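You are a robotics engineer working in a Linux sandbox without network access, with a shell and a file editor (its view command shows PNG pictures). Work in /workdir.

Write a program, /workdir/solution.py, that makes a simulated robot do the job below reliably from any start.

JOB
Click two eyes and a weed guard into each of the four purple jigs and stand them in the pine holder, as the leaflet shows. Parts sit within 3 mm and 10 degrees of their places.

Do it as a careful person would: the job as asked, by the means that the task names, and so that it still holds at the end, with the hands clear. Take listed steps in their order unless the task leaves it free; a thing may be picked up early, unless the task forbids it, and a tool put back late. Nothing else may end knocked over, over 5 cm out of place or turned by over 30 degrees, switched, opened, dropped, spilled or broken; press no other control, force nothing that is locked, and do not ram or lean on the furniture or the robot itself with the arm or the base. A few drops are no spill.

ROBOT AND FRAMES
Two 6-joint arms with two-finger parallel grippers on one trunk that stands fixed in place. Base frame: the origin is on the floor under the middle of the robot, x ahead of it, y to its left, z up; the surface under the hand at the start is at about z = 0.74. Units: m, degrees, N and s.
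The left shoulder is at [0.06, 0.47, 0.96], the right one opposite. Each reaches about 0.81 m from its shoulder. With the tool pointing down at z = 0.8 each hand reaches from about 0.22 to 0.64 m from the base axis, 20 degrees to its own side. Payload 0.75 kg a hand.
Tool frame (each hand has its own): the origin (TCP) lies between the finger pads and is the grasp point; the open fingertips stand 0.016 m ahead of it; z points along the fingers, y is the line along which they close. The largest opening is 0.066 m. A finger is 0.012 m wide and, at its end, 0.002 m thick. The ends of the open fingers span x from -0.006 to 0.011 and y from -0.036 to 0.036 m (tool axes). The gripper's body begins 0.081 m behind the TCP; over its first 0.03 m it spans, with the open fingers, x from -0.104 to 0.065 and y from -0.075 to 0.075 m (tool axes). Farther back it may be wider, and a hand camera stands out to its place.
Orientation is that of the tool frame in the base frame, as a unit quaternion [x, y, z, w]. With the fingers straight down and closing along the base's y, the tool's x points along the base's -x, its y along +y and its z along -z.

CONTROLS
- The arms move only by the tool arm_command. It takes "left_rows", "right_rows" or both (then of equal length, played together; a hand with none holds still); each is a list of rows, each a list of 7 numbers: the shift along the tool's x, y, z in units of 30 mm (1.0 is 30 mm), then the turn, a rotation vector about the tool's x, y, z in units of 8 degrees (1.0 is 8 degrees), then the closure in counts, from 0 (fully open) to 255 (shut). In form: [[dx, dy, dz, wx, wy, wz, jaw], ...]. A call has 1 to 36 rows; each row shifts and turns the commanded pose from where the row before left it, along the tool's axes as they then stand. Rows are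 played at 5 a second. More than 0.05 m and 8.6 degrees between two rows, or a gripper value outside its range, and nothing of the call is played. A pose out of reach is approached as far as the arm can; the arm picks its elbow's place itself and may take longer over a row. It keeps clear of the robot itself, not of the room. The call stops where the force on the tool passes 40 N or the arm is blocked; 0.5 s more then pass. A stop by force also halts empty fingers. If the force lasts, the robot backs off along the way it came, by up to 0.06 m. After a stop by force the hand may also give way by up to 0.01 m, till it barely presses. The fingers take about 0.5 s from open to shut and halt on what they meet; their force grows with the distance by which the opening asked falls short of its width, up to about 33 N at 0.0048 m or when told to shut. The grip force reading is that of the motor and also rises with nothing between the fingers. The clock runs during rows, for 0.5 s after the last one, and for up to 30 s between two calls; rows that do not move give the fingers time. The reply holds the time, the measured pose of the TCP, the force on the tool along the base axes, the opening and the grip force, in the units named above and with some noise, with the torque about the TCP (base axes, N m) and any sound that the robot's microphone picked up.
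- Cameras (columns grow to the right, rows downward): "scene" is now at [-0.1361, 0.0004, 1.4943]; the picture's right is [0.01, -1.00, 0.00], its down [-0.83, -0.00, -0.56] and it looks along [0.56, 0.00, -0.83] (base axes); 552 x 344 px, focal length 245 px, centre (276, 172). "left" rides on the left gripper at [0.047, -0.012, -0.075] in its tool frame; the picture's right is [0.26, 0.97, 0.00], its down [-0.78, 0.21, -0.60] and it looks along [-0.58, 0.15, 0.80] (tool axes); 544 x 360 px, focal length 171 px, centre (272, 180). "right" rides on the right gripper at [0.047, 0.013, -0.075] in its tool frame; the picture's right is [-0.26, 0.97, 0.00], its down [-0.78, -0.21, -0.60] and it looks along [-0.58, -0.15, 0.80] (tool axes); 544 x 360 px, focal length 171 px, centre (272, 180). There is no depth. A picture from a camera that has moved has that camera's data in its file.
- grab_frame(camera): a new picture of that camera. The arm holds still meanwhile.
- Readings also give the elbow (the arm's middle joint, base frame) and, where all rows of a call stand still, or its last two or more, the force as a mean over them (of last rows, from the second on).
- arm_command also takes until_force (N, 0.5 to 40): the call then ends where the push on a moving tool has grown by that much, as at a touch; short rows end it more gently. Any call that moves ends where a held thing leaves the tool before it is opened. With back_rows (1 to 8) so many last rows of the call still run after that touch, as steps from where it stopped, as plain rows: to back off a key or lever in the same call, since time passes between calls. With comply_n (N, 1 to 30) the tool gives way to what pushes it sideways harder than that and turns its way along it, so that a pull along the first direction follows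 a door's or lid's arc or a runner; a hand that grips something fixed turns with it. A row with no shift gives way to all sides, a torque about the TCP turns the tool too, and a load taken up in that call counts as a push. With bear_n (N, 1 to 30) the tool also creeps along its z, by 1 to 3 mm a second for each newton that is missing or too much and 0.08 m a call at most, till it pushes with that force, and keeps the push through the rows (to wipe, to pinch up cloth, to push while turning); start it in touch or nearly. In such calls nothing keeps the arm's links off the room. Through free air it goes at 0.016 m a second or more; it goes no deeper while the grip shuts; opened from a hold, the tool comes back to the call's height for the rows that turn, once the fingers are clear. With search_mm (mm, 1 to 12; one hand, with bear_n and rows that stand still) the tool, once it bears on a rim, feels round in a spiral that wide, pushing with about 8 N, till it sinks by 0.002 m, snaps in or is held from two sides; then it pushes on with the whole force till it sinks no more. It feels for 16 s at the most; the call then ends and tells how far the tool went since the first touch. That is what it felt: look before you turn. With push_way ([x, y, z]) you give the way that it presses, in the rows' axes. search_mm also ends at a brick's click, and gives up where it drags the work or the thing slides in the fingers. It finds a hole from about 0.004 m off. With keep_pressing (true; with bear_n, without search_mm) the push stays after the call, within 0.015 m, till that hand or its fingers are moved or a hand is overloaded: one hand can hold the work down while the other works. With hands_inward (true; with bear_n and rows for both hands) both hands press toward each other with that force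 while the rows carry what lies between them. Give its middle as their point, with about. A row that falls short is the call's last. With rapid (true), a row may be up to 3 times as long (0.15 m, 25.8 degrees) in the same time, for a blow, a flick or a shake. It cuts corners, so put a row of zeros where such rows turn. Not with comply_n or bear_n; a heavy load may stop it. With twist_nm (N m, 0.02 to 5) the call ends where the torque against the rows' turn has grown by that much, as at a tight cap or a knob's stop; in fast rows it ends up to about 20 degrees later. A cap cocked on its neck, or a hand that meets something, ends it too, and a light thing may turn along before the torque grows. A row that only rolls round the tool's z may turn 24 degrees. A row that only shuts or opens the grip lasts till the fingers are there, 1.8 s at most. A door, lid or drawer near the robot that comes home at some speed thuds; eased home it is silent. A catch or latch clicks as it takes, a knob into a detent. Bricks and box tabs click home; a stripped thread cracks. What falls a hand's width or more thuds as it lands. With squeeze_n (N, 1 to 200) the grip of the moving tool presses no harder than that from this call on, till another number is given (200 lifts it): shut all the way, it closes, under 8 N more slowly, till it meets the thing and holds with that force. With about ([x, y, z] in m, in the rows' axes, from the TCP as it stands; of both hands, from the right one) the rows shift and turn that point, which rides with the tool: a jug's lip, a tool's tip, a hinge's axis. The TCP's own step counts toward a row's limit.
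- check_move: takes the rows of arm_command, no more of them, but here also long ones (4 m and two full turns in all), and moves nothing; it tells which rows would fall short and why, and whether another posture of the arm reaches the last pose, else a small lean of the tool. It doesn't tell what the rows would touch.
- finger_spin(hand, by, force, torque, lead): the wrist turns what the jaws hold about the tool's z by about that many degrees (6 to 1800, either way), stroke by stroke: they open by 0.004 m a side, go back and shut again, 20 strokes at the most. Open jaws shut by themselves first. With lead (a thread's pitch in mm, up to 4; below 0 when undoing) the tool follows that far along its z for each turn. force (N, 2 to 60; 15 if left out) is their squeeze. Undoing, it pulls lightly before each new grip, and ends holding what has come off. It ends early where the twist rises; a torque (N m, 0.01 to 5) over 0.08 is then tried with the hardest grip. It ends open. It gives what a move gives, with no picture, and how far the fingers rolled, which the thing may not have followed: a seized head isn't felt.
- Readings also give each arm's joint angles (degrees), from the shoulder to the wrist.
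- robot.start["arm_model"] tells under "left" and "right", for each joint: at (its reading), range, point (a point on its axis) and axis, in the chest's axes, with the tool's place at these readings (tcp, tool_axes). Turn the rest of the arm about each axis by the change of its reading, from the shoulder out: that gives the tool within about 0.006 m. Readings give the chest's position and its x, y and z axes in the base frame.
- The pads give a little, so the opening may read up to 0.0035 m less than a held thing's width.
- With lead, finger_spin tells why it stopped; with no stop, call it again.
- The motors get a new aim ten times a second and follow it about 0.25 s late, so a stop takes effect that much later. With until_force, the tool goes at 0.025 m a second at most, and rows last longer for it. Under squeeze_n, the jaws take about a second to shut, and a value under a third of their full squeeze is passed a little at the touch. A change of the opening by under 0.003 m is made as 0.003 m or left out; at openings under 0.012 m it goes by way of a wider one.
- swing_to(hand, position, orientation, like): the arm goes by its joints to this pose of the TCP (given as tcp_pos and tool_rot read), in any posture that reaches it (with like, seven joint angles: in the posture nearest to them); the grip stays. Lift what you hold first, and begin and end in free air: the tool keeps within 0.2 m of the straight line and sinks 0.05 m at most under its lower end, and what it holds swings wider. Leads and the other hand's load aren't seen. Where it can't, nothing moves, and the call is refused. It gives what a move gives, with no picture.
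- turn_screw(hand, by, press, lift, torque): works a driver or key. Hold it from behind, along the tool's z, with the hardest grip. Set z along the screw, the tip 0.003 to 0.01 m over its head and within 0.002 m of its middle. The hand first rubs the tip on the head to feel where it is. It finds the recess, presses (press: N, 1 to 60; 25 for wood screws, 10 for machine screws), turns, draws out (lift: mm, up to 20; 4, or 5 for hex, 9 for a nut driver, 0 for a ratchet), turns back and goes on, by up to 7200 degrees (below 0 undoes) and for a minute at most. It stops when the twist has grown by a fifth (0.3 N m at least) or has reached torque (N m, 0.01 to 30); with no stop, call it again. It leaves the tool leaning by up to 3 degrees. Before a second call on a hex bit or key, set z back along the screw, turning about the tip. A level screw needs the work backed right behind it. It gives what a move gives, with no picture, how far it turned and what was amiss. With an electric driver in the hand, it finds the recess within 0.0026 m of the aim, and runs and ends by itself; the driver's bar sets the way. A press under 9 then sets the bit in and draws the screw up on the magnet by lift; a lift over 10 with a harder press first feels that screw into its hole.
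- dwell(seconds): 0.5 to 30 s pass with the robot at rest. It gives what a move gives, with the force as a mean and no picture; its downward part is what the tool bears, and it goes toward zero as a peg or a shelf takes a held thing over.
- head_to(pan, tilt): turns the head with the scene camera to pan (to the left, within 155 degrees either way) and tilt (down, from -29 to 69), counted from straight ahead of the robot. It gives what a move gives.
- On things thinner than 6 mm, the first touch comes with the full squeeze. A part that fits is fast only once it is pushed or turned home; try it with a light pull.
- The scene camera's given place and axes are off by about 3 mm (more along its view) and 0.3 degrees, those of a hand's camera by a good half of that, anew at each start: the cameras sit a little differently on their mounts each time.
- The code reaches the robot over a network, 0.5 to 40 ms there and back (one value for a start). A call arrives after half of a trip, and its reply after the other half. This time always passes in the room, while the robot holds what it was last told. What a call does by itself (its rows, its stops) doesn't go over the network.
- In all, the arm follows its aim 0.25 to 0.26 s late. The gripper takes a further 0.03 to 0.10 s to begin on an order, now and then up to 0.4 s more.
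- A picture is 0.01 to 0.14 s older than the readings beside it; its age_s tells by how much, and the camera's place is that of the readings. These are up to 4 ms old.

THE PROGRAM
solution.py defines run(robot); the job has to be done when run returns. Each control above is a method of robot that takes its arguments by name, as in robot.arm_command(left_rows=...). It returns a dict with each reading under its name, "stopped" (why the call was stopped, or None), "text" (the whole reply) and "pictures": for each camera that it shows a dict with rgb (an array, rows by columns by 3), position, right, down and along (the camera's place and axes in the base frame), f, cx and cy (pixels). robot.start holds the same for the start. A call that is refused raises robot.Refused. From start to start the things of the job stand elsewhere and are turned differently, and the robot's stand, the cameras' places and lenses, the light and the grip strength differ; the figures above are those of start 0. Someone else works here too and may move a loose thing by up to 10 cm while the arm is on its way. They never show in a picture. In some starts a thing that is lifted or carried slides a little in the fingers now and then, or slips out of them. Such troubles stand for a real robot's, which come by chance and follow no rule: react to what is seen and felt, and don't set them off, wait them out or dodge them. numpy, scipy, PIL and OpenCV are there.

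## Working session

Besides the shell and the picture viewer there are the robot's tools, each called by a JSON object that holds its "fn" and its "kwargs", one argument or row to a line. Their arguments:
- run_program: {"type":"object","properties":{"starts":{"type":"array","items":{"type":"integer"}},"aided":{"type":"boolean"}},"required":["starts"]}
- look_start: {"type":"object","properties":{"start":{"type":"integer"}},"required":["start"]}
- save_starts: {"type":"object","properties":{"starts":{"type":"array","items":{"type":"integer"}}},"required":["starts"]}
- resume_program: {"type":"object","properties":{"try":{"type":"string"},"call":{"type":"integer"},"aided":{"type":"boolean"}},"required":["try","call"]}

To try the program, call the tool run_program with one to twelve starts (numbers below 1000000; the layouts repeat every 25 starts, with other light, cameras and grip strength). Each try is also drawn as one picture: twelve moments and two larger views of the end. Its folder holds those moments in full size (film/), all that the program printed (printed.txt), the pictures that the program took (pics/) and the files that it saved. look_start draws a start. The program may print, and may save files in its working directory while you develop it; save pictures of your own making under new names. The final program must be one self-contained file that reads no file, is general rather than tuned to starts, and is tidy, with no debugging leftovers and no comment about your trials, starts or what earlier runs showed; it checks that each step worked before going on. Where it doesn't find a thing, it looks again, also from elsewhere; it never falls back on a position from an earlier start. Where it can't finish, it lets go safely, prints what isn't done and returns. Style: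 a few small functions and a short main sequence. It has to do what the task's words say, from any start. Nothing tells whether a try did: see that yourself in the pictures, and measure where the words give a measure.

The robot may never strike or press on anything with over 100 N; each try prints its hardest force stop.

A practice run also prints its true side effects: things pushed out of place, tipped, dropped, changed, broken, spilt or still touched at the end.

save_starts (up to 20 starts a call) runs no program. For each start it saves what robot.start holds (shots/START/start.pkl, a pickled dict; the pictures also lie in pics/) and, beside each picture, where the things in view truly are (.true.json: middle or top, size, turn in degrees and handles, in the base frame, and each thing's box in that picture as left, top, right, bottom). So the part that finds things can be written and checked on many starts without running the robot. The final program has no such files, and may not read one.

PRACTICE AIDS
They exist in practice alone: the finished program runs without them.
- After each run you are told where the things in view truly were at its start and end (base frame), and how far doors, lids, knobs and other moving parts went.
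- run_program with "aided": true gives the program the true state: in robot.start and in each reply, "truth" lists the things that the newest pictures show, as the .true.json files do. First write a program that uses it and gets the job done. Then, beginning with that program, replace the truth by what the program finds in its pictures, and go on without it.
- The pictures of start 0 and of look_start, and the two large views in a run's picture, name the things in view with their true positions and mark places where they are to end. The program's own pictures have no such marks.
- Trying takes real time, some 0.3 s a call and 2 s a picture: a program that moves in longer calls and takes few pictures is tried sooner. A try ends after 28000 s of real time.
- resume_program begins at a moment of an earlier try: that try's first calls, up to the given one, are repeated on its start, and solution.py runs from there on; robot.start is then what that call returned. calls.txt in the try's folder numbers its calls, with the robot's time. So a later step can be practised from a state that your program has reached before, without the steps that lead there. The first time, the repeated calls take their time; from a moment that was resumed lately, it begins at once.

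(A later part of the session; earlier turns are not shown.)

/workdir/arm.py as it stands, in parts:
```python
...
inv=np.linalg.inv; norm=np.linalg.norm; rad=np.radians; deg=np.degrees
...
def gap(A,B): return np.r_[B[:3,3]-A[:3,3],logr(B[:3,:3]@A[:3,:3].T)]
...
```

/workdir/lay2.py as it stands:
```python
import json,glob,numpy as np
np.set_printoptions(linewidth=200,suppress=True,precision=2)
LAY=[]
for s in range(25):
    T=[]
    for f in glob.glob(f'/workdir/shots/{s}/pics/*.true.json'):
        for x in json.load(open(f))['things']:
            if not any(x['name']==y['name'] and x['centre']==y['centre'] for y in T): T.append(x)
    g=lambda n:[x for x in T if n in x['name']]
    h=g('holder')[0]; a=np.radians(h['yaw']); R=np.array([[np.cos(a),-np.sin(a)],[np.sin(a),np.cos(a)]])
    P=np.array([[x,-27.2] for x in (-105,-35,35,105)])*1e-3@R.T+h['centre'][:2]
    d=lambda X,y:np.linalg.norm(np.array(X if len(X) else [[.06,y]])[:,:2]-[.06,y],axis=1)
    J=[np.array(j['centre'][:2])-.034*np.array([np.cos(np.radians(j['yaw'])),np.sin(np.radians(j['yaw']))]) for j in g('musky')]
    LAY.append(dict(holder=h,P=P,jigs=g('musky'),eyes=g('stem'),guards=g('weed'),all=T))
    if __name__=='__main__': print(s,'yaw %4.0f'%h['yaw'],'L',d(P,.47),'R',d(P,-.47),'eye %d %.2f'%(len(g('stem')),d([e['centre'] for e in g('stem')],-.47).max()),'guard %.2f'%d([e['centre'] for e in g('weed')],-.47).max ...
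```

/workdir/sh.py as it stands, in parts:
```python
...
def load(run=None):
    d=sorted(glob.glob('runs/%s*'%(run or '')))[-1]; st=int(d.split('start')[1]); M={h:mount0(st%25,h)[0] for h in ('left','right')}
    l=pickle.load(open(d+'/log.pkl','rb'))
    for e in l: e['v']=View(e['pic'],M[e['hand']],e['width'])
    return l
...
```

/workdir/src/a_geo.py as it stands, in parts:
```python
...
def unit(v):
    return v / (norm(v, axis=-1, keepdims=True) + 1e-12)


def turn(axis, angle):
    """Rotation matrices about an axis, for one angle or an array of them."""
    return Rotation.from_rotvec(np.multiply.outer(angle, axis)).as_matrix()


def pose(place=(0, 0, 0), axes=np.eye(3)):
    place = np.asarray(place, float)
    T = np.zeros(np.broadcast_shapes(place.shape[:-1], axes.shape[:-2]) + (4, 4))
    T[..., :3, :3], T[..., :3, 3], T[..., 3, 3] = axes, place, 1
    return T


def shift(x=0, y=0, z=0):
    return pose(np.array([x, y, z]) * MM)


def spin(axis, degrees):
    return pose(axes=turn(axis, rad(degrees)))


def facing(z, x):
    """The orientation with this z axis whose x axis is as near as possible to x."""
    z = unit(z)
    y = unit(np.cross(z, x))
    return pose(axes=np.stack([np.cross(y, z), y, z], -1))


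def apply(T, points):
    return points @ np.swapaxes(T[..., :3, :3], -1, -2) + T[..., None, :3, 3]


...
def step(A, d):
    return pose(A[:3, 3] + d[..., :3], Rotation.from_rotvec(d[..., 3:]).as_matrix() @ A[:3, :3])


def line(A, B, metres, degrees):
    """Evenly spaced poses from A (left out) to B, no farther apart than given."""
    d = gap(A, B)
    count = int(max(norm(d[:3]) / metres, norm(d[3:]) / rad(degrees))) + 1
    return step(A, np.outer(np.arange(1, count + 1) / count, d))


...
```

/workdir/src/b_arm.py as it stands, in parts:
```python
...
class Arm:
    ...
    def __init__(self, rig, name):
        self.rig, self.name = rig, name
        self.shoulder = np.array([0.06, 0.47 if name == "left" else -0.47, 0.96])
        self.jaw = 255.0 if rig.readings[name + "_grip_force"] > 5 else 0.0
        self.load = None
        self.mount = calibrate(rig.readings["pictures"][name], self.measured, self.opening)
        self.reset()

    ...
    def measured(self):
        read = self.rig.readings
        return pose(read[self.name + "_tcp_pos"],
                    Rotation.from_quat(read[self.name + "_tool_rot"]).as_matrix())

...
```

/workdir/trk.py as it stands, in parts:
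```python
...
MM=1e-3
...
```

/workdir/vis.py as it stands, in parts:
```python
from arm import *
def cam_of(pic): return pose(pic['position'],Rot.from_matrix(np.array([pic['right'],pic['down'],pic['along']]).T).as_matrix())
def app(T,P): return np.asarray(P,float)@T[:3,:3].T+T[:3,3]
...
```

```bash
cd /workdir && cat > src/c_shapes.py <<'E'
# ---------------------------------------------------------------- shapes

# A part is the convex hull of a cloud. Its role: a "solid" is followed by its outline and hides
# what lies behind it, a "mark" is only followed, a "screen" only hides, a "wire" is a thin line.
Part = namedtuple("Part", "cloud tint role")


def lathe(profile, count=28):
    a = np.linspace(0, 2 * np.pi, count, endpoint=False)
    return np.vstack([np.c_[r * np.cos(a), r * np.sin(a), np.full(count, z)]
                      for r, z in profile]) * MM


def slab(x0, x1, y0, y1, heights):
    corners = np.array([[x0, y0], [x1, y0], [x1, y1], [x0, y1]])
    rim = np.linspace(corners, np.roll(corners, -1, 0), 24).reshape(-1, 2)
    return np.vstack([np.insert(rim, 2, z, 1) for z in heights]) * MM


def placed(T, parts, role=None):
    return [Part(apply(T, p.cloud), p.tint, role or p.role) for p in parts
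            if role is None or p.role in ("solid", "screen")]


FINGER = np.array([[13.7, 12.8, -10], [8.7, 0.3, 16.2], [-1.3, -0.1, 15.3], [-10.3, 2.4, -10]])
PAD_X, FINGERTIP = 3.7, 15.8


def fingers(opening):
    near, tip_near, tip_far, far = FINGER
    heel = tip_far + 2.6 * (far - tip_far)
    blade = [tip_near, tip_far, tip_near + 2.6 * (near - tip_near), heel, heel + [0, 50, 0]]
    root = [[17, 6, -30], [17, 40, -30], [20, 40, -60], [-15, 40, -90], [-20, 4, -90], heel]
    return [Part((np.array(cloud) + [0, opening / 2, 0]) * [1, side, 1] * MM, "dark", "screen")
            for cloud in (blade, root) for side in (-1, 1)]


# Eyes and guards have their origin at the root of the stem, which points down their z axis.
STEM = 6
EYE = [Part(lathe([(6.25, 0), (6.4, 3.1), (3.03, 4.86)]), "gold", "solid"),
       Part(lathe([(3.03, 4.86), (1.8, 5.3)]), "hole", "mark")]
GUARD = [Part(lathe([(2.23, 0), (3, 47.2)], 12), "dark", "solid")]

# A jig has its origin between the eyes, x toward the hook and z up when it stands.
SEATS = {"left eye": shift(y=9.4) @ facing(Y, -X),
         "right eye": shift(y=-9.4) @ facing(-Y, -X),
         "guard": shift(9, 0, 10) @ spin(Y, 40)}
JIG_BALLS = np.array([[-6, 0, 0, 15], [8, 0, 0, 15], [28, 0, -3, 6], [42, 0, -3, 4],
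                      [56, 0, -3, 4], [70, 0, -3, 4], [81, 0, 2, 4], [86, 0, 11, 4],
                      [81, 0, 20, 4], [70, 0, 25, 4], [59, 0, 25, 4]])
GUARD_BALLS = np.array([[0, 0, z, 5] for z in (8, 20, 32, 44)])


def bare_jig():
    t = np.linspace(0, 2 * np.pi, 48, endpoint=False)[:, None]
    y = np.linspace(-9.4, 9.4, 11) + 0 * t
    c, s = np.sqrt(1 - (y / 12.71) ** 2) * [np.cos(t), np.sin(t)]
    head = np.stack([0.69 + 18.07 * c, y, np.maximum(12.28 * s * (1 + 0.09 * c) - 0.84, -10.98)], -1)
    axis = shift(z=-2.91) @ spin(Y, 90)
    bend = np.linspace(0, np.pi, 20)
    hook = np.c_[np.r_[np.linspace(38, 69, 13), 71.9 + 13.95 * np.sin(bend), 69, 66.5, 64],
                 np.zeros(36),
                 np.r_[np.full(13, -2.91), 11.04 - 13.95 * np.cos(bend), 25, 25, 25]]
    return [Part(head.reshape(-1, 3) * MM, "purple", "solid"),
            Part(apply(axis, lathe([(3.32, 14), (3.32, 27.45)], 16)), "purple", "solid"),
            Part(apply(axis, lathe([(3.59, 27.45), (1.73, 35.71)], 16)), "purple", "solid"),
            Part(hook * MM, "dark", "wire"),
            Part(apply(shift(-12.39, 0, 10.97) @ spin(X, 90), lathe([(2.82, 0)], 14)), "dark", "wire")]


def jig_shape(fitted):
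    parts = bare_jig()
    for name, seat in SEATS.items():
        socket = [Part(lathe([(2.07, 0)], 20), "hole", "mark")]
        parts += placed(seat, socket if name not in fitted else GUARD if name == "guard" else EYE)
    return parts


# The parts board has its origin amid the eyes, at the height of the rails' tops.
BOARD_HEIGHT = 0.764
EYE_SPOTS = [shift(x, y) for y in (60, 20, -20, -60) for x in (-27.5, 27.5)]
GUARD_SPOTS = [shift(97.5, y) for y in (66, 22, -22, -66)]


def board_shape(eyes, guards):
    parts = [Part(slab(-72.5, 147.5, -99.7, 99.7, (-24, -12.4)), "wood", "mark")]
    for spots, shape in ((eyes, EYE), (guards, GUARD)):
        for spot in spots:
            parts += placed(spot, shape)
    return parts


# The holder has its origin in the middle of its top. BERTHS are the poses of jigs standing in it.
HOLDER_HEIGHT = 0.764
POCKETS = (-105, -35, 35, 105)
BERTHS = [shift(x, -27.9, 7) @ spin(Z, 90) for x in POCKETS]


def holder_shape():
    parts = [Part(slab(-145, 145, -57.5, 57.5, (-24, 0)), "wood", "mark")]
    for x in POCKETS:
        rim = np.vstack([slab(x - 10.9, x + 10.9, -43, -11.4, [0]),
                         slab(x - 9.4, x + 9.4, -44.5, -9.9, [0])])
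        parts.append(Part(rim, "hole", "mark"))
        pin = [Part(lathe([(1.93, 0), (1.93, 5.7), (1, 7.7)], 12), "hole", "solid")]
        parts += placed(shift(x - 4.6, 25.9), pin) + placed(shift(x + 4.6, 25.9), pin)
    return parts


E
cat > src/d_vis.py <<'E'
# ---------------------------------------------------------------- vision

Edges = namedtuple("Edges", "points pixels normals tints")
Sighting = namedtuple("Sighting", "pose score")


def sample(image, uv):
    uv = np.asarray(uv, np.float32)
    return cv2.remap(image, uv[..., 0], uv[..., 1], cv2.INTER_CUBIC, borderMode=cv2.BORDER_REPLICATE)


def camera_pose(picture):
    return pose(picture["position"]) @ facing(np.array(picture["along"]), np.array(picture["right"]))


def outward(sides):
    return unit(sides[:, ::-1] * [1, -1])


class View:
    """A picture, with the camera's pose in the frame in which things are to be found."""

    def __init__(self, picture, mount, screens=()):
        self.mount, self.focal = mount, picture["f"]
        self.centre = np.array([picture["cx"], picture["cy"]]) - 0.5
        self.rgb = cv2.GaussianBlur(picture["rgb"].astype(np.float32), (0, 0), 0.6)
        self.size = np.array(self.rgb.shape[1::-1])
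        r, g, b = np.moveaxis(self.rgb, 2, 0)
        self.tints = {"dark": -(r + g + b) / 3, "hole": -r, "gold": g - 1.5 * b,
                      "purple": b + 0.3 * r - 1.4 * g, "wood": r - 1.1 * b}
        self.screens = [self.silhouette(part) for part in screens]

    def rays(self, points):
        return (points - self.mount[:3, 3]) @ self.mount[:3, :3]

    def project(self, rays):
        return rays[..., :2] / np.maximum(rays[..., 2:], 0.004) * self.focal + self.centre

    def pixels(self, points):
        return self.project(self.rays(points))

    def inside(self, uv, margin=3):
        return ((uv > margin) & (uv < self.size - 1 - margin)).all(-1)

    def silhouette(self, part):
        """A part's outline as corners and their pixels, a plane through it, and its tint."""
        rays = self.rays(part.cloud)
        uv = self.project(rays)
        order = cv2.convexHull(uv.astype(np.float32), returnPoints=False)[:, 0]
        nearness = 1 / np.maximum(rays[:, 2], 0.004)
        plane = np.linalg.lstsq(np.insert(uv, 2, 1, 1), nearness, rcond=None)[0]
        return part.cloud[order], uv[order], plane, part.tint

    def outline(self, part):
        """Points about 2.5 pixels apart along a part's outline, and the outward normals."""
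        if part.role == "wire":
            ends = part.cloud
            return (ends[1:] + ends[:-1]) / 2, outward(np.diff(self.pixels(ends), axis=0))
        cloud = part.cloud[self.inside(self.pixels(part.cloud), -400) & (self.rays(part.cloud)[:, 2] > 0.01)]
        if len(cloud) < 3:
            return np.zeros((0, 3)), np.zeros((0, 2))
        corners, uv = self.silhouette(part._replace(cloud=cloud))[:2]
        sides = np.roll(uv, -1, 0) - uv
        ends = np.r_[0, np.cumsum(norm(sides, axis=1))]
        count = int(np.clip(ends[-1] / 2.5, 8, 140))
        index = np.interp((np.arange(count) + 0.5) / count * ends[-1], ends, np.arange(len(ends)))
        k = np.minimum(index.astype(int), len(uv) - 1)
        points = corners[k] + (index - k)[:, None] * (np.roll(corners, -1, 0) - corners)[k]
        return points, outward(sides[k])

    def edges(self, parts, T, hiding=True):
        """The points of the parts' outlines that this view should show with the thing at T."""
        parts = placed(T, parts)
        found = [(k, *self.outline(part)) for k, part in enumerate(parts) if part.role != "screen"]
        owner = np.concatenate([np.full(len(points), k) for k, points, _ in found])
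        points, normals = (np.vstack([f[i] for f in found]) for i in (1, 2))
        tints = np.array([part.tint for part in parts])[owner]
        uv, nearness = self.pixels(points), 1 / np.maximum(self.rays(points)[:, 2], 0.004)
        shown = self.inside(uv)
        screens = [(k, self.silhouette(part)) for k, part in enumerate(parts)
                   if part.role in ("solid", "screen")]
        for k, (_, polygon, plane, tint) in screens + [(-1, s) for s in self.screens if hiding]:
            out = outward(np.roll(polygon, -1, 0) - polygon)
            over = (uv @ out.T - (polygon * out).sum(1)).max(1) < 2.2
            behind = nearness < uv @ plane[:2] + plane[2]
            shown &= ~(over & (owner != k) & (behind | (tints == tint)))
        wires = np.array([part.role == "wire" for part in parts])[owner]
        return Edges(points[shown], uv[shown], normals[shown], np.where(wires, "wire", tints)[shown])

    def measure(self, edges, reach):
        """How far along its normal each edge shows in the picture, and how strongly."""
        t = np.arange(-reach - 2, reach + 2.01, 0.25)
        response = np.zeros((len(edges.points), len(t) - 16))
        for tint in set(edges.tints):
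            mine = edges.tints == tint
            across = edges.pixels[mine, None] + edges.normals[mine, None] * t[:, None]
            p = sample(self.tints["dark" if tint == "wire" else tint], across)
            response[mine] = (p[:, 8:-8] - np.maximum(p[:, :-16], p[:, 16:]) if tint == "wire"
                              else p[:, 4:-12] - p[:, 12:-4])
        peak = response.argmax(1)
        k = np.clip(peak, 1, response.shape[1] - 2)
        a, b, c = (response[np.arange(len(k)), k + i] for i in (-1, 0, 1))
        return t[k + 8] + 0.25 * np.clip((a - c) / (2 * (a - 2 * b + c) - 1e-9), -1, 1), b * (k == peak)

    def slopes(self, edges):
        """How far each edge moves along its normal when its point moves along x, y and z."""
        moved = self.pixels(edges.points + 1e-5 * np.eye(3)[:, None]) - edges.pixels
        return (moved * edges.normals).sum(-1).T / 1e-5

    def score(self, parts, T):
        """The share of the outline that shows where it should."""
        edges = self.edges(parts, T)
        offset, strength = self.measure(edges, 2)
        return np.sum((np.abs(offset) < 0.9) & (strength > 8)) / (len(offset) + 5)

    def track(self, parts, T, mm, degrees, reaches=(5, 4, 3, 2, 2), prior=None):
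        """Fit a pose to the edges near T; it is known beforehand to about mm and degrees."""
        prior = T if prior is None else prior
        trust = np.diag(np.r_[np.ones(3) * mm * MM, np.ones(3) * rad(degrees)] ** -2)
        for reach in reaches:
            edges = self.edges(parts, T)
            offset, strength = self.measure(edges, reach)
            G = self.slopes(edges)
            J, d = np.hstack([G, np.cross(edges.points - T[:3, 3], G)]), np.zeros(6)
            for width in np.array([0.75, 0.5, 0.25]) * reach:
                w = 6 * np.clip(strength / 6 - 1, 0, 1) / (1 + ((offset - J @ d) / width) ** 2) ** 2
                d = solve(J.T @ (J * w[:, None]) + trust, J.T @ (w * offset) + trust @ gap(T, prior))
            T = step(T, d)
        return Sighting(T, self.score(parts, T))

    def search(self, parts, guesses, degrees=14):
        """Find a thing from guesses that may be off by so many degrees as the camera sees it."""
        grid = rad(np.arange(-degrees, degrees + 0.1, 0.7))
        tilts = Rotation.from_rotvec([[a, b, 0] for a in grid for b in grid]).as_matrix()
        free = np.ones(self.rgb.shape[:2], np.float32)
        for screen in self.screens:
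            cv2.fillConvexPoly(free, screen[1].astype(np.int32), 0)
        free = cv2.erode(np.pad(free[1:-1, 1:-1], 1), np.ones((7, 7)))
        falls = {name: -np.stack(np.gradient(cv2.GaussianBlur(image, (0, 0), 1.6))[::-1], -1)
                 * free[..., None] for name, image in self.tints.items()}
        found = []
        for guess in guesses:
            edges, votes = self.edges(parts, guess, hiding=False), np.zeros(len(tilts))
            for tint in set(edges.tints) - {"wire"}:
                mine = edges.tints == tint
                uv = self.project(self.rays(edges.points[mine]) @ tilts.transpose(0, 2, 1))
                fall = (sample(falls[tint], uv) * edges.normals[mine]).sum(-1)
                votes += np.clip(fall / 12, 0, 1).sum(1)
            best = votes.argmax()
            T = self.mount @ pose(axes=tilts[best]) @ inv(self.mount) @ guess
            found.append((votes[best] / (len(edges.points) + 5), T, guess))
        found.sort(key=lambda f: -f[0])
        return max((self.track(parts, T, 20, 6, (8, 6, 5, 4, 3, 2, 2), guess)
                    for _, T, guess in found[:6]), key=lambda seen: seen.score)


def calibrate(picture, tool, opening):
    """The hand camera's pose on the tool, refined by where it sees the fingers' edges."""
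    view = View(picture, inv(tool) @ camera_pose(picture))
    stretches = np.linspace(-0.1, 0.92, 14), np.linspace(0.25, 0.75, 5), np.linspace(0.1, 1.6, 14)
    points, ways = [], []
    for side in (-1, 1):
        corners = (FINGER + [0, opening / 2, 0]) * [1, side, 1] * MM
        for a, b, t in zip(corners, corners[1:], stretches):
            points += list(a + t[:, None] * (b - a))
            ways += [side * 1e-4 * unit(a - b)] * len(t)
    points = np.array(points)
    for reach in (9, 7, 5, 3, 2, 2):
        uv = view.pixels(points)
        edges = Edges(points, uv, outward(view.pixels(points + ways) - uv), np.full(len(uv), "dark"))
        offset, strength = view.measure(edges, reach)
        offset, J = offset + 0.2, -view.slopes(edges)
        w = 16 * (strength > 10) / (1 + (5 * offset / reach) ** 2)
        view.mount[:3, 3] += solve(J.T @ (J * w[:, None]) + np.eye(3) / 0.002 ** 2, J.T @ (w * offset))
    return view.mount


E
cat > dev.py <<'E'
import glob,pickle,sys,json,time
for _f in sorted(glob.glob('/workdir/src/[a-y]_*.py')): exec(compile(open(_f).read(),_f,'exec'))
np.set_printoptions(linewidth=220,suppress=True,precision=2)
def fmt(T): return '%s %s'%((T[:3,3]*1e3).round(1),np.degrees(Rotation.from_matrix(T[:3,:3]).as_rotvec()).round(1))
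def shot(s): return pickle.load(open(f'/workdir/shots/{s}/start.pkl','rb'))
def rpose(r,h): return pose(r[h+'_tcp_pos'],Rotation.from_quat(r[h+'_tool_rot']).as_matrix())
def draw(rgb,sets=(),crop=None,scale=3,gamma=.7):
    im=np.clip(255*(np.clip(rgb,0,255)/255.)**gamma,0,255).astype(np.uint8)
    x0,y0,x1,y1=crop or (0,0,im.shape[1],im.shape[0])
    im=cv2.resize(im[y0:y1,x0:x1],None,fx=scale,fy=scale,interpolation=cv2.INTER_CUBIC)
    for uv,c in zip(sets,[(0,255,0),(255,0,0),(0,200,255),(255,255,0),(255,0,255),(255,255,255)]*5):
        for u in np.reshape(uv,(-1,2)):
            if np.abs(u).max()<3000: cv2.circle(im,tuple(np.round(((u-[x0,y0]+.5)*scale-.5)*16).astype(int).tolist()),13,c,-1,cv2.LINE_AA,4)
    return im
def overlay(v,items,crop=None,scale=3,text='',rgb=None):
    g=[];b=[]
    for parts,T in items:
        e=v.edges(parts,T); o,s=v.measure(e,2); ok=(np.abs(o)<.9)&(s>8); g.append(e.pixels[ok]); b.append(e.pixels[~ok])
    im=draw(v.rgb if rgb is None else rgb,[np.vstack(g),np.vstack(b)] if g else [],crop,scale)
    cv2.putText(im,text,(3,14),0,.45,(255,255,0),1); return im
def around(v,T,w=140,h=140):
    c=v.pixels(T[:3,3]); x0=int(np.clip(c[0]-w/2,0,544-w)); y0=int(np.clip(c[1]-h/2,0,360-h)); return x0,y0,x0+w,y0+h
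def sheet(ims,cols=2,out='/workdir/pics/a.png'):
    ims=list(ims)
    while len(ims)%cols: ims.append(np.zeros_like(ims[0]))
    cv2.imwrite(out,np.vstack([np.hstack(ims[i:i+cols]) for i in range(0,len(ims),cols)])[...,::-1])
E
cat > t1.py <<'E'
from dev import *
from lay2 import LAY
ims=[]
for s in range(25):
    st=shot(s); l=LAY[s]; out=[]
    for h in ('left','right'):
        T=rpose(st,h); p=st['pictures'][h]; v=View(p,calibrate(p,T,66),fingers(66))
        H=pose(l['holder']['centre'][:2]+[.764])@spin(Z,l['holder']['yaw']); G=inv(T)@H; parts=holder_shape()
        n=len(v.edges(parts,G).points)
        if n<120: continue
        t=time.time(); r=v.search(parts,[G]); d=gap(G,r.pose)
        print(s,h,n,'%.2f'%r.score,(d[:3]*1e3).round(),np.degrees(d[3:]).round(),'%.2fs'%(time.time()-t))
        ims.append(overlay(v,[(parts,r.pose)],None,.75,'%d %.2f'%(s,r.score)))
sheet(ims[:20],4)
E
python t1.py
```

```text
0 left 231 0.91 [ 8. -4. -0.] [ 1.  2. -2.] 0.06s
0 right 146 0.84 [  3.  23. -22.] [-4. -1. -1.] 0.05s
1 left 188 0.79 [ -3. -14.  -3.] [ 1. -2. -0.] 0.05s
2 left 269 0.89 [-8.  1. -6.] [-0. -2. -2.] 0.06s
2 right 216 0.88 [ 18.  19. -11.] [-3.  1. -1.] 0.05s
3 left 173 0.82 [ 14. -23.  -1.] [ 3.  2. -0.] 0.05s
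3 right 148 0.92 [ -7. -16.  11.] [1. 1. 2.] 0.05s
4 left 252 0.87 [ -2. -26.  -5.] [ 4. -2. -0.] 0.05s
4 right 212 0.87 [-21.  -6.   7.] [ 2. -4.  1.] 0.05s
5 left 144 0.89 [ -3. -17.  -2.] [ 3. -2. -2.] 0.05s
6 left 150 0.91 [-0. -2.  3.] [-1.  0.  0.] 0.05s
7 left 197 0.90 [-9. 25. 13.] [-5. -1.  2.] 0.05s
7 right 125 0.89 [-12.   7.  -7.] [-2. -1.  1.] 0.05s
8 left 163 0.90 [-4.  2.  0.] [-2. -1.  3.] 0.05s
9 left 187 0.92 [-15.  31.   5.] [-2. -2. -5.] 0.05s
9 right 152 0.88 [10. 13. -2.] [-2.  1. -2.] 0.05s
10 left 201 0.96 [-1.  5.  2.] [-2. -1.  1.] 0.05s
11 left 180 0.94 [-19.  -7. -17.] [-1. -4. -0.] 0.05s
12 left 200 0.95 [18.  9. 13.] [ 1.  2. -2.] 0.05s
12 right 173 0.87 [ -8.  15. -16.] [-4.  1.  3.] 0.05s
13 left 170 0.95 [-5.  4.  0.] [-1. -0.  2.] 0.05s
13 right 148 0.89 [ 12.  43. -25.] [-4. -1. -3.] 0.05s
14 left 155 0.92 [ -7. -11. -13.] [ 3. -1. -4.] 0.05s
15 left 160 0.83 [-14.  30.  -7.] [-3. -2. -2.] 0.06s
16 left 278 0.92 [  4. -10.  -3.] [ 2.  1. -3.] 0.06s
16 right 198 0.94 [16. -5.  4.] [ 1.  2. -1.] 0.05s
17 left 210 0.87 [-10.   3.  -4.] [ 1. -1. -0.] 0.05s
17 right 188 0.90 [  2. -12.  15.] [ 3.  0. -1.] 0.06s
18 left 218 0.78 [-15.   6.  -3.] [-2. -3. -3.] 0.05s
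18 right 203 0.86 [-4.  5. -1.] [-1. -1. -1.] 0.06s
19 left 225 0.96 [-14.   9.  -6.] [-1. -3. -3.] 0.05s
19 right 180 0.88 [13. 19. -3.] [-0. -4. -7.] 0.05s
20 left 248 0.92 [15. 10.  8.] [ 2.  3. -4.] 0.05s
20 right 164 0.80 [-4. -3.  1.] [0. 2. 2.] 0.05s
21 left 165 0.87 [-5. 18.  4.] [-5. -1.  1.] 0.05s
21 right 132 0.86 [14.  3.  2.] [-1.  2. -1.] 0.05s
22 left 161 0.92 [ 5. -6. -1.] [0. 1. 0.] 0.05s
23 left 155 0.94 [ 19. -24.   6.] [2. 3. 3.] 0.05s
24 left 158 0.92 [-10.  -2.   7.] [-0. -3.  1.] 0.04s
24 right 124 0.92 [10. -1. 10.] [ 2. -1. -3.] 0.05s
```

View /workdir/pics/a.png

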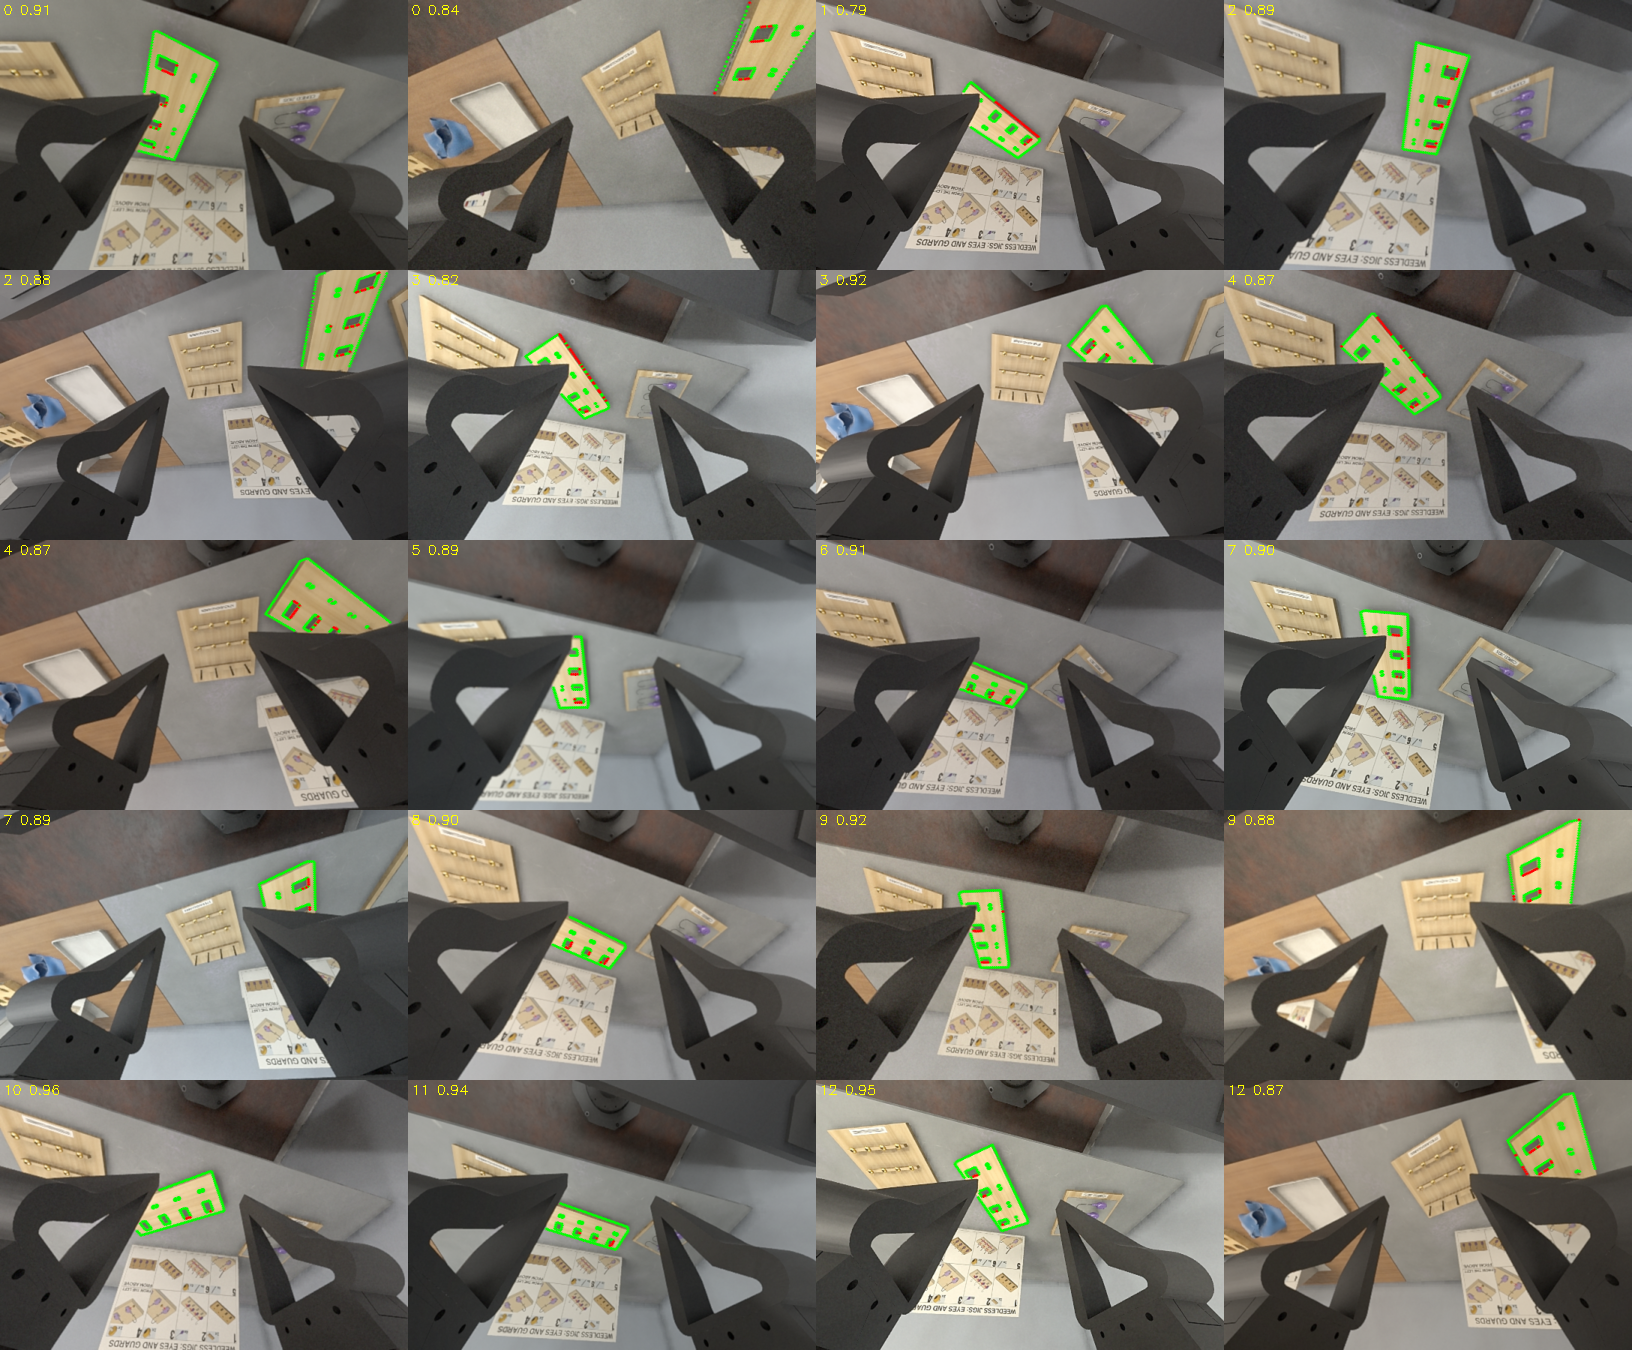

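```bash
cd /workdir && cat > t2.py <<'E'
from dev import *
from lay2 import LAY
x,y=np.meshgrid(np.arange(.95,.15,-.004),np.arange(.7,-.7,-.004),indexing='ij')
ims=[]
for s in (0,5,6,9,13,21):
    p=shot(s)['pictures']['scene']; v=View(p,camera_pose(p))
    top=sample(v.rgb,v.pixels(np.stack([x,y,0*x+.755],-1)))
    grey=np.median(top[(x>.4)&(x<.6)&(abs(y)<.45)],0)
    mid=top[(x>.35)&(x<.65)&(abs(y)<.45)]; sat=np.ptp(mid,axis=1)/mid.sum(1); grey=np.median(mid[sat<np.percentile(sat,40)],0); print(s,grey)
    r,g,b=np.moveaxis(top/grey,2,0)
    pine=np.clip((g-b)/(r+g+b)*12,0,1)*np.clip((g/r-.7)*10,0,1); purple=np.clip((b+.3*r-1.3*g)*3,0,1); white=np.clip((np.minimum(r,b)-1.1)*3,0,1)
    ims+=[draw(top,scale=1,gamma=1),(np.stack([pine,white,purple],-1)*255).astype(np.uint8)]
sheet(ims,4)
E
python t2.py
```

```text
0 [105.83 101.02  91.93]
5 [128.48 122.91 117.02]
6 [94.65 94.13 90.77]
9 [163.14 153.08 137.42]
13 [165.33 162.37 150.82]
21 [121.24 119.55 115.27]
```

View /workdir/pics/a.png

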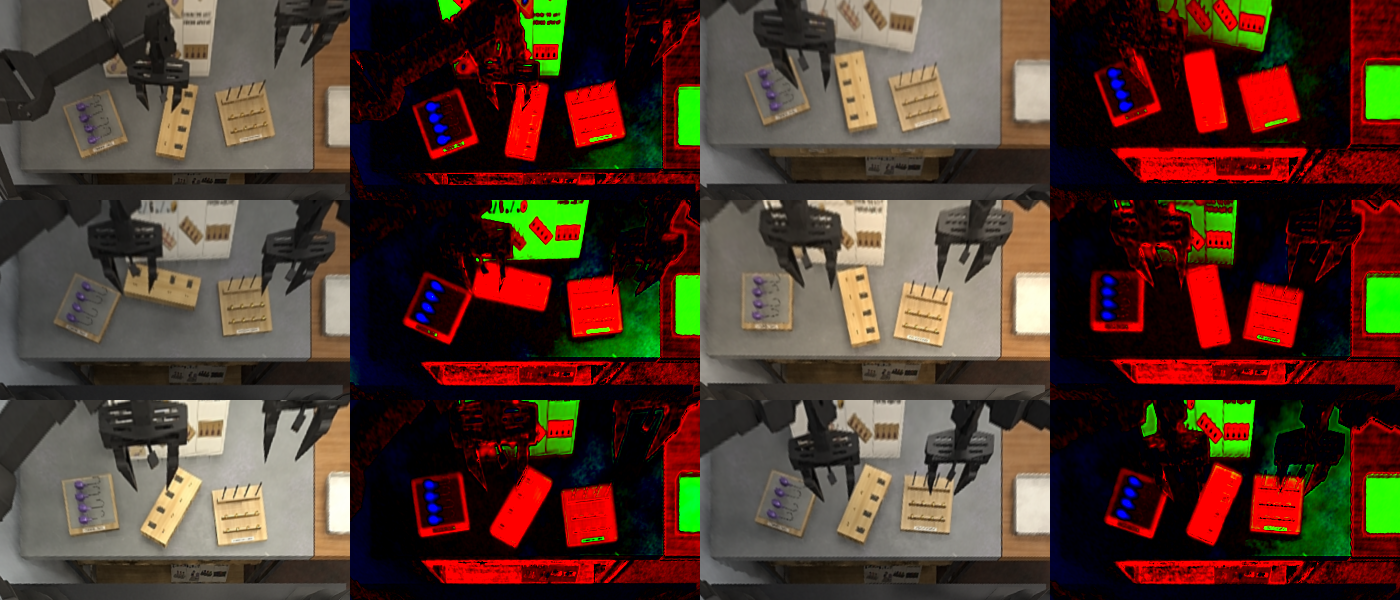

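```bash
cd /workdir && cat > src/e_survey.py <<'E'
# ---------------------------------------------------------------- the table from above

CELL = 4
GRID = np.stack(np.meshgrid(np.arange(200, 850, CELL), np.arange(-650, 700, CELL), indexing="ij"), -1) * MM
# Plans are boxes (x0, x1, y0, y1) with a weight for finding pine there; later ones cover earlier.
HOLDER_PLAN = ([(-162, 162, -74, 74, -1), (-145, 145, -57, 57, 1)]
               + [(x - 11, x + 11, -44, -10, -3) for x in POCKETS])
BOARD_PLAN = [(-88, 163, -116, 116, -1), (-72, 147, -100, 100, 1), (-68, -52, -55, 55, -3)]


def top_view(view, height):
    """The colours over GRID at this height, as multiples of the table's grey."""
    top = sample(view.rgb, view.pixels(np.insert(GRID, 2, height, -1))) + 1
    middle = top[(np.abs(GRID - [0.5, 0]) < [0.15, 0.45]).all(-1)]
    chroma = np.ptp(middle, axis=1) / middle.sum(1)
    return np.moveaxis(top / np.median(middle[chroma < np.percentile(chroma, 40)], 0), 2, 0)


def match_plan(view, plan, height):
    """Where on the table a pine thing with this plan lies."""
    r, g, b = top_view(view, height)
    pine = np.prod(np.clip([12 * (g - b) / (r + g + b), 10 * (g / r - 0.7), 4 * (r - 0.85)], 0, 1), 0)
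    cells = np.stack(np.mgrid[-52:53, -52:53], -1) * CELL
    best = Sighting(None, -np.inf)
    for yaw in range(0, 360, 2):
        x, y = np.moveaxis(cells @ turn(Z, rad(yaw))[:2, :2], 2, 0)
        weights = np.zeros(x.shape, np.float32)
        for x0, x1, y0, y1, weight in plan:
            weights[(x > x0) & (x < x1) & (y > y0) & (y < y1)] = weight
        fit = cv2.filter2D(pine, -1, weights, borderType=cv2.BORDER_CONSTANT) / (weights > 0).sum()
        if fit.max() > best.score:
            place = GRID.reshape(-1, 2)[fit.argmax()]
            best = Sighting(pose([*place, height]) @ spin(Z, yaw), fit.max())
    return best


def purple_spots(view, height):
    """The places of the jigs' heads."""
    r, g, b = top_view(view, height)
    purple = cv2.GaussianBlur(b + 0.3 * r - 1.3 * g, (0, 0), 1.5)
    peaks = (purple == cv2.dilate(purple, np.ones((9, 9)))) & (purple > max(0.15, 0.45 * purple.max()))
    return [np.r_[place, height] for place in GRID[peaks]]


E
cat > t2.py <<'E'
from dev import *
from lay2 import LAY
for s in range(25):
    p=shot(s)['pictures']['scene']; v=View(p,camera_pose(p)); l=LAY[s]; t=time.time()
    H=pose(l['holder']['centre'][:2]+[.764])@spin(Z,l['holder']['yaw']); h=match_plan(v,HOLDER_PLAN,.758); d=gap(H,h.pose)
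    b=match_plan(v,BOARD_PLAN,.75); by=np.degrees(np.arctan2(b.pose[1,0],b.pose[0,0]))
    E=apply(b.pose,np.array([e[:3,3] for e in EYE_SPOTS]))[:,:2]
    de=np.mean([min(E-e['centre'][:2],key=norm) for e in l['eyes']],0)*1e3 if l['eyes'] else 0
    J=np.array([np.array(j['centre'][:2])-.034*np.array([np.cos(rad(j['yaw'])),np.sin(rad(j['yaw']))])-.0075*np.array([-np.sin(rad(j['yaw'])),np.cos(rad(j['yaw']))]) for j in l['jigs']])
    P=np.array(purple_spots(v,.768))
    print(s,'H %.2f'%h.score,(d[:2]*1e3).round(),np.degrees(d[5]).round(),'B %.2f'%b.score,np.round(de),'%.0f'%by,l['eyes'][0]['yaw']+90 if l['eyes'] else '','J',len(P),(cdist(P[:,:2],J).min(1)*1e3).round(),'%.1fs'%(time.time()-t))
E
python t2.py
```

```text
0 H 0.64 [ 1. -4.] -1.0 B 0.81 [-5. -4.] 12 12.0 J 4 [10. 11.  8. 11.] 0.8s
1 H 0.69 [ 1. -8.] -1.0 B 0.83 [-3. -5.] 0 -1.0 J 4 [ 8.  6.  9. 10.] 0.8s
2 H 0.82 [3. 3.] -1.0 B 0.82 [-4.  1.] -6 -5.0 J 4 [3. 6. 6. 6.] 0.9s
3 H 0.80 [7. 8.] 0.0 B 0.73 [5. 9.] -22 -21.0 J 4 [5. 4. 9. 7.] 0.9s
4 H 0.80 [-1.  4.] 1.0 B 0.78 [-5.  5.] -4 -5.0 J 4 [6. 6. 4. 4.] 0.9s
5 H 0.70 [ 6. -2.] 1.0 B 0.80 0 16  J 4 [4. 4. 6. 4.] 0.8s
6 H 0.65 [-3.  6.] 1.0 B 0.82 [-8.  4.] 6 6.0 J 4 [7. 7. 7. 7.] 0.8s
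7 H 0.63 [-5.  3.] -1.0 B 0.83 [-9.  6.] 8 7.0 J 4 [8. 9. 6. 7.] 0.8s
8 H 0.69 [ 0. -6.] 0.0 B 0.82 [-4. -5.] 4 3.0 J 4 [8. 8. 9. 8.] 0.8s
9 H 0.80 [ 9. -2.] 0.0 B 0.76 [ 1. -2.] -12 -11.0 J 4 [6. 7. 6. 7.] 0.8s
10 H 0.69 [6. 3.] 0.0 B 0.75 [4. 2.] -2 -2.0 J 4 [3. 5. 3. 5.] 0.8s
11 H 0.75 [-3.  2.] 1.0 B 0.73 [-10.   6.] -10 -10.0 J 4 [12.  9.  9. 12.] 0.8s
12 H 0.76 [5. 1.] 0.0 B 0.80 [-3. -3.] 16 17.0 J 4 [4. 1. 4. 6.] 0.9s
13 H 0.80 [ 4. -7.] -2.0 B 0.72 [ 1. -8.] 8 7.0 J 4 [7. 9. 9. 7.] 0.9s
14 H 0.71 [16.  3.] 1.0 B 0.84 [9. 1.] 8 7.0 J 4 [12. 11. 13. 12.] 0.9s
15 H 0.74 [-1.  3.] 1.0 B 0.80 [-2.  5.] -4 -4.0 J 4 [4. 2. 3. 4.] 0.9s
16 H 0.85 [ 4. -3.] -0.0 B 0.75 [ 1. -2.] -4 -4.0 J 4 [8. 8. 7. 7.] 0.9s
17 H 0.73 [7. 2.] -1.0 B 0.82 [ 2. -3.] 24 22.0 J 4 [2. 3. 2. 1.] 0.8s
18 H 0.70 [6. 3.] -1.0 B 0.83 [1. 2.] 28 28.0 J 4 [1. 5. 4. 3.] 0.8s
19 H 0.79 [-3.  3.] 1.0 B 0.71 [-7.  4.] -14 -13.0 J 4 [11.  8.  9. 10.] 0.8s
20 H 0.67 [5. 4.] 1.0 B 0.75 [-0.  2.] 2 3.0 J 4 [3. 5. 3. 4.] 0.8s
21 H 0.81 [ 2. -9.] -1.0 B 0.72 [-4. -6.] -4 -5.0 J 4 [17. 18. 21. 17.] 0.9s
22 H 0.75 [5. 1.] -0.0 B 0.81 [-1.  1.] 12 12.0 J 4 [3. 4. 3. 4.] 0.9s
23 H 0.72 [11. -1.] -2.0 B 0.75 [ 0. -3.] 12 14.0 J 4 [4. 5. 8. 7.] 0.9s
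24 H 0.61 [-4. -8.] -1.0 B 0.80 [-5. -6.] -22 -23.0 J 4 [12. 13. 12. 15.] 0.8s
```

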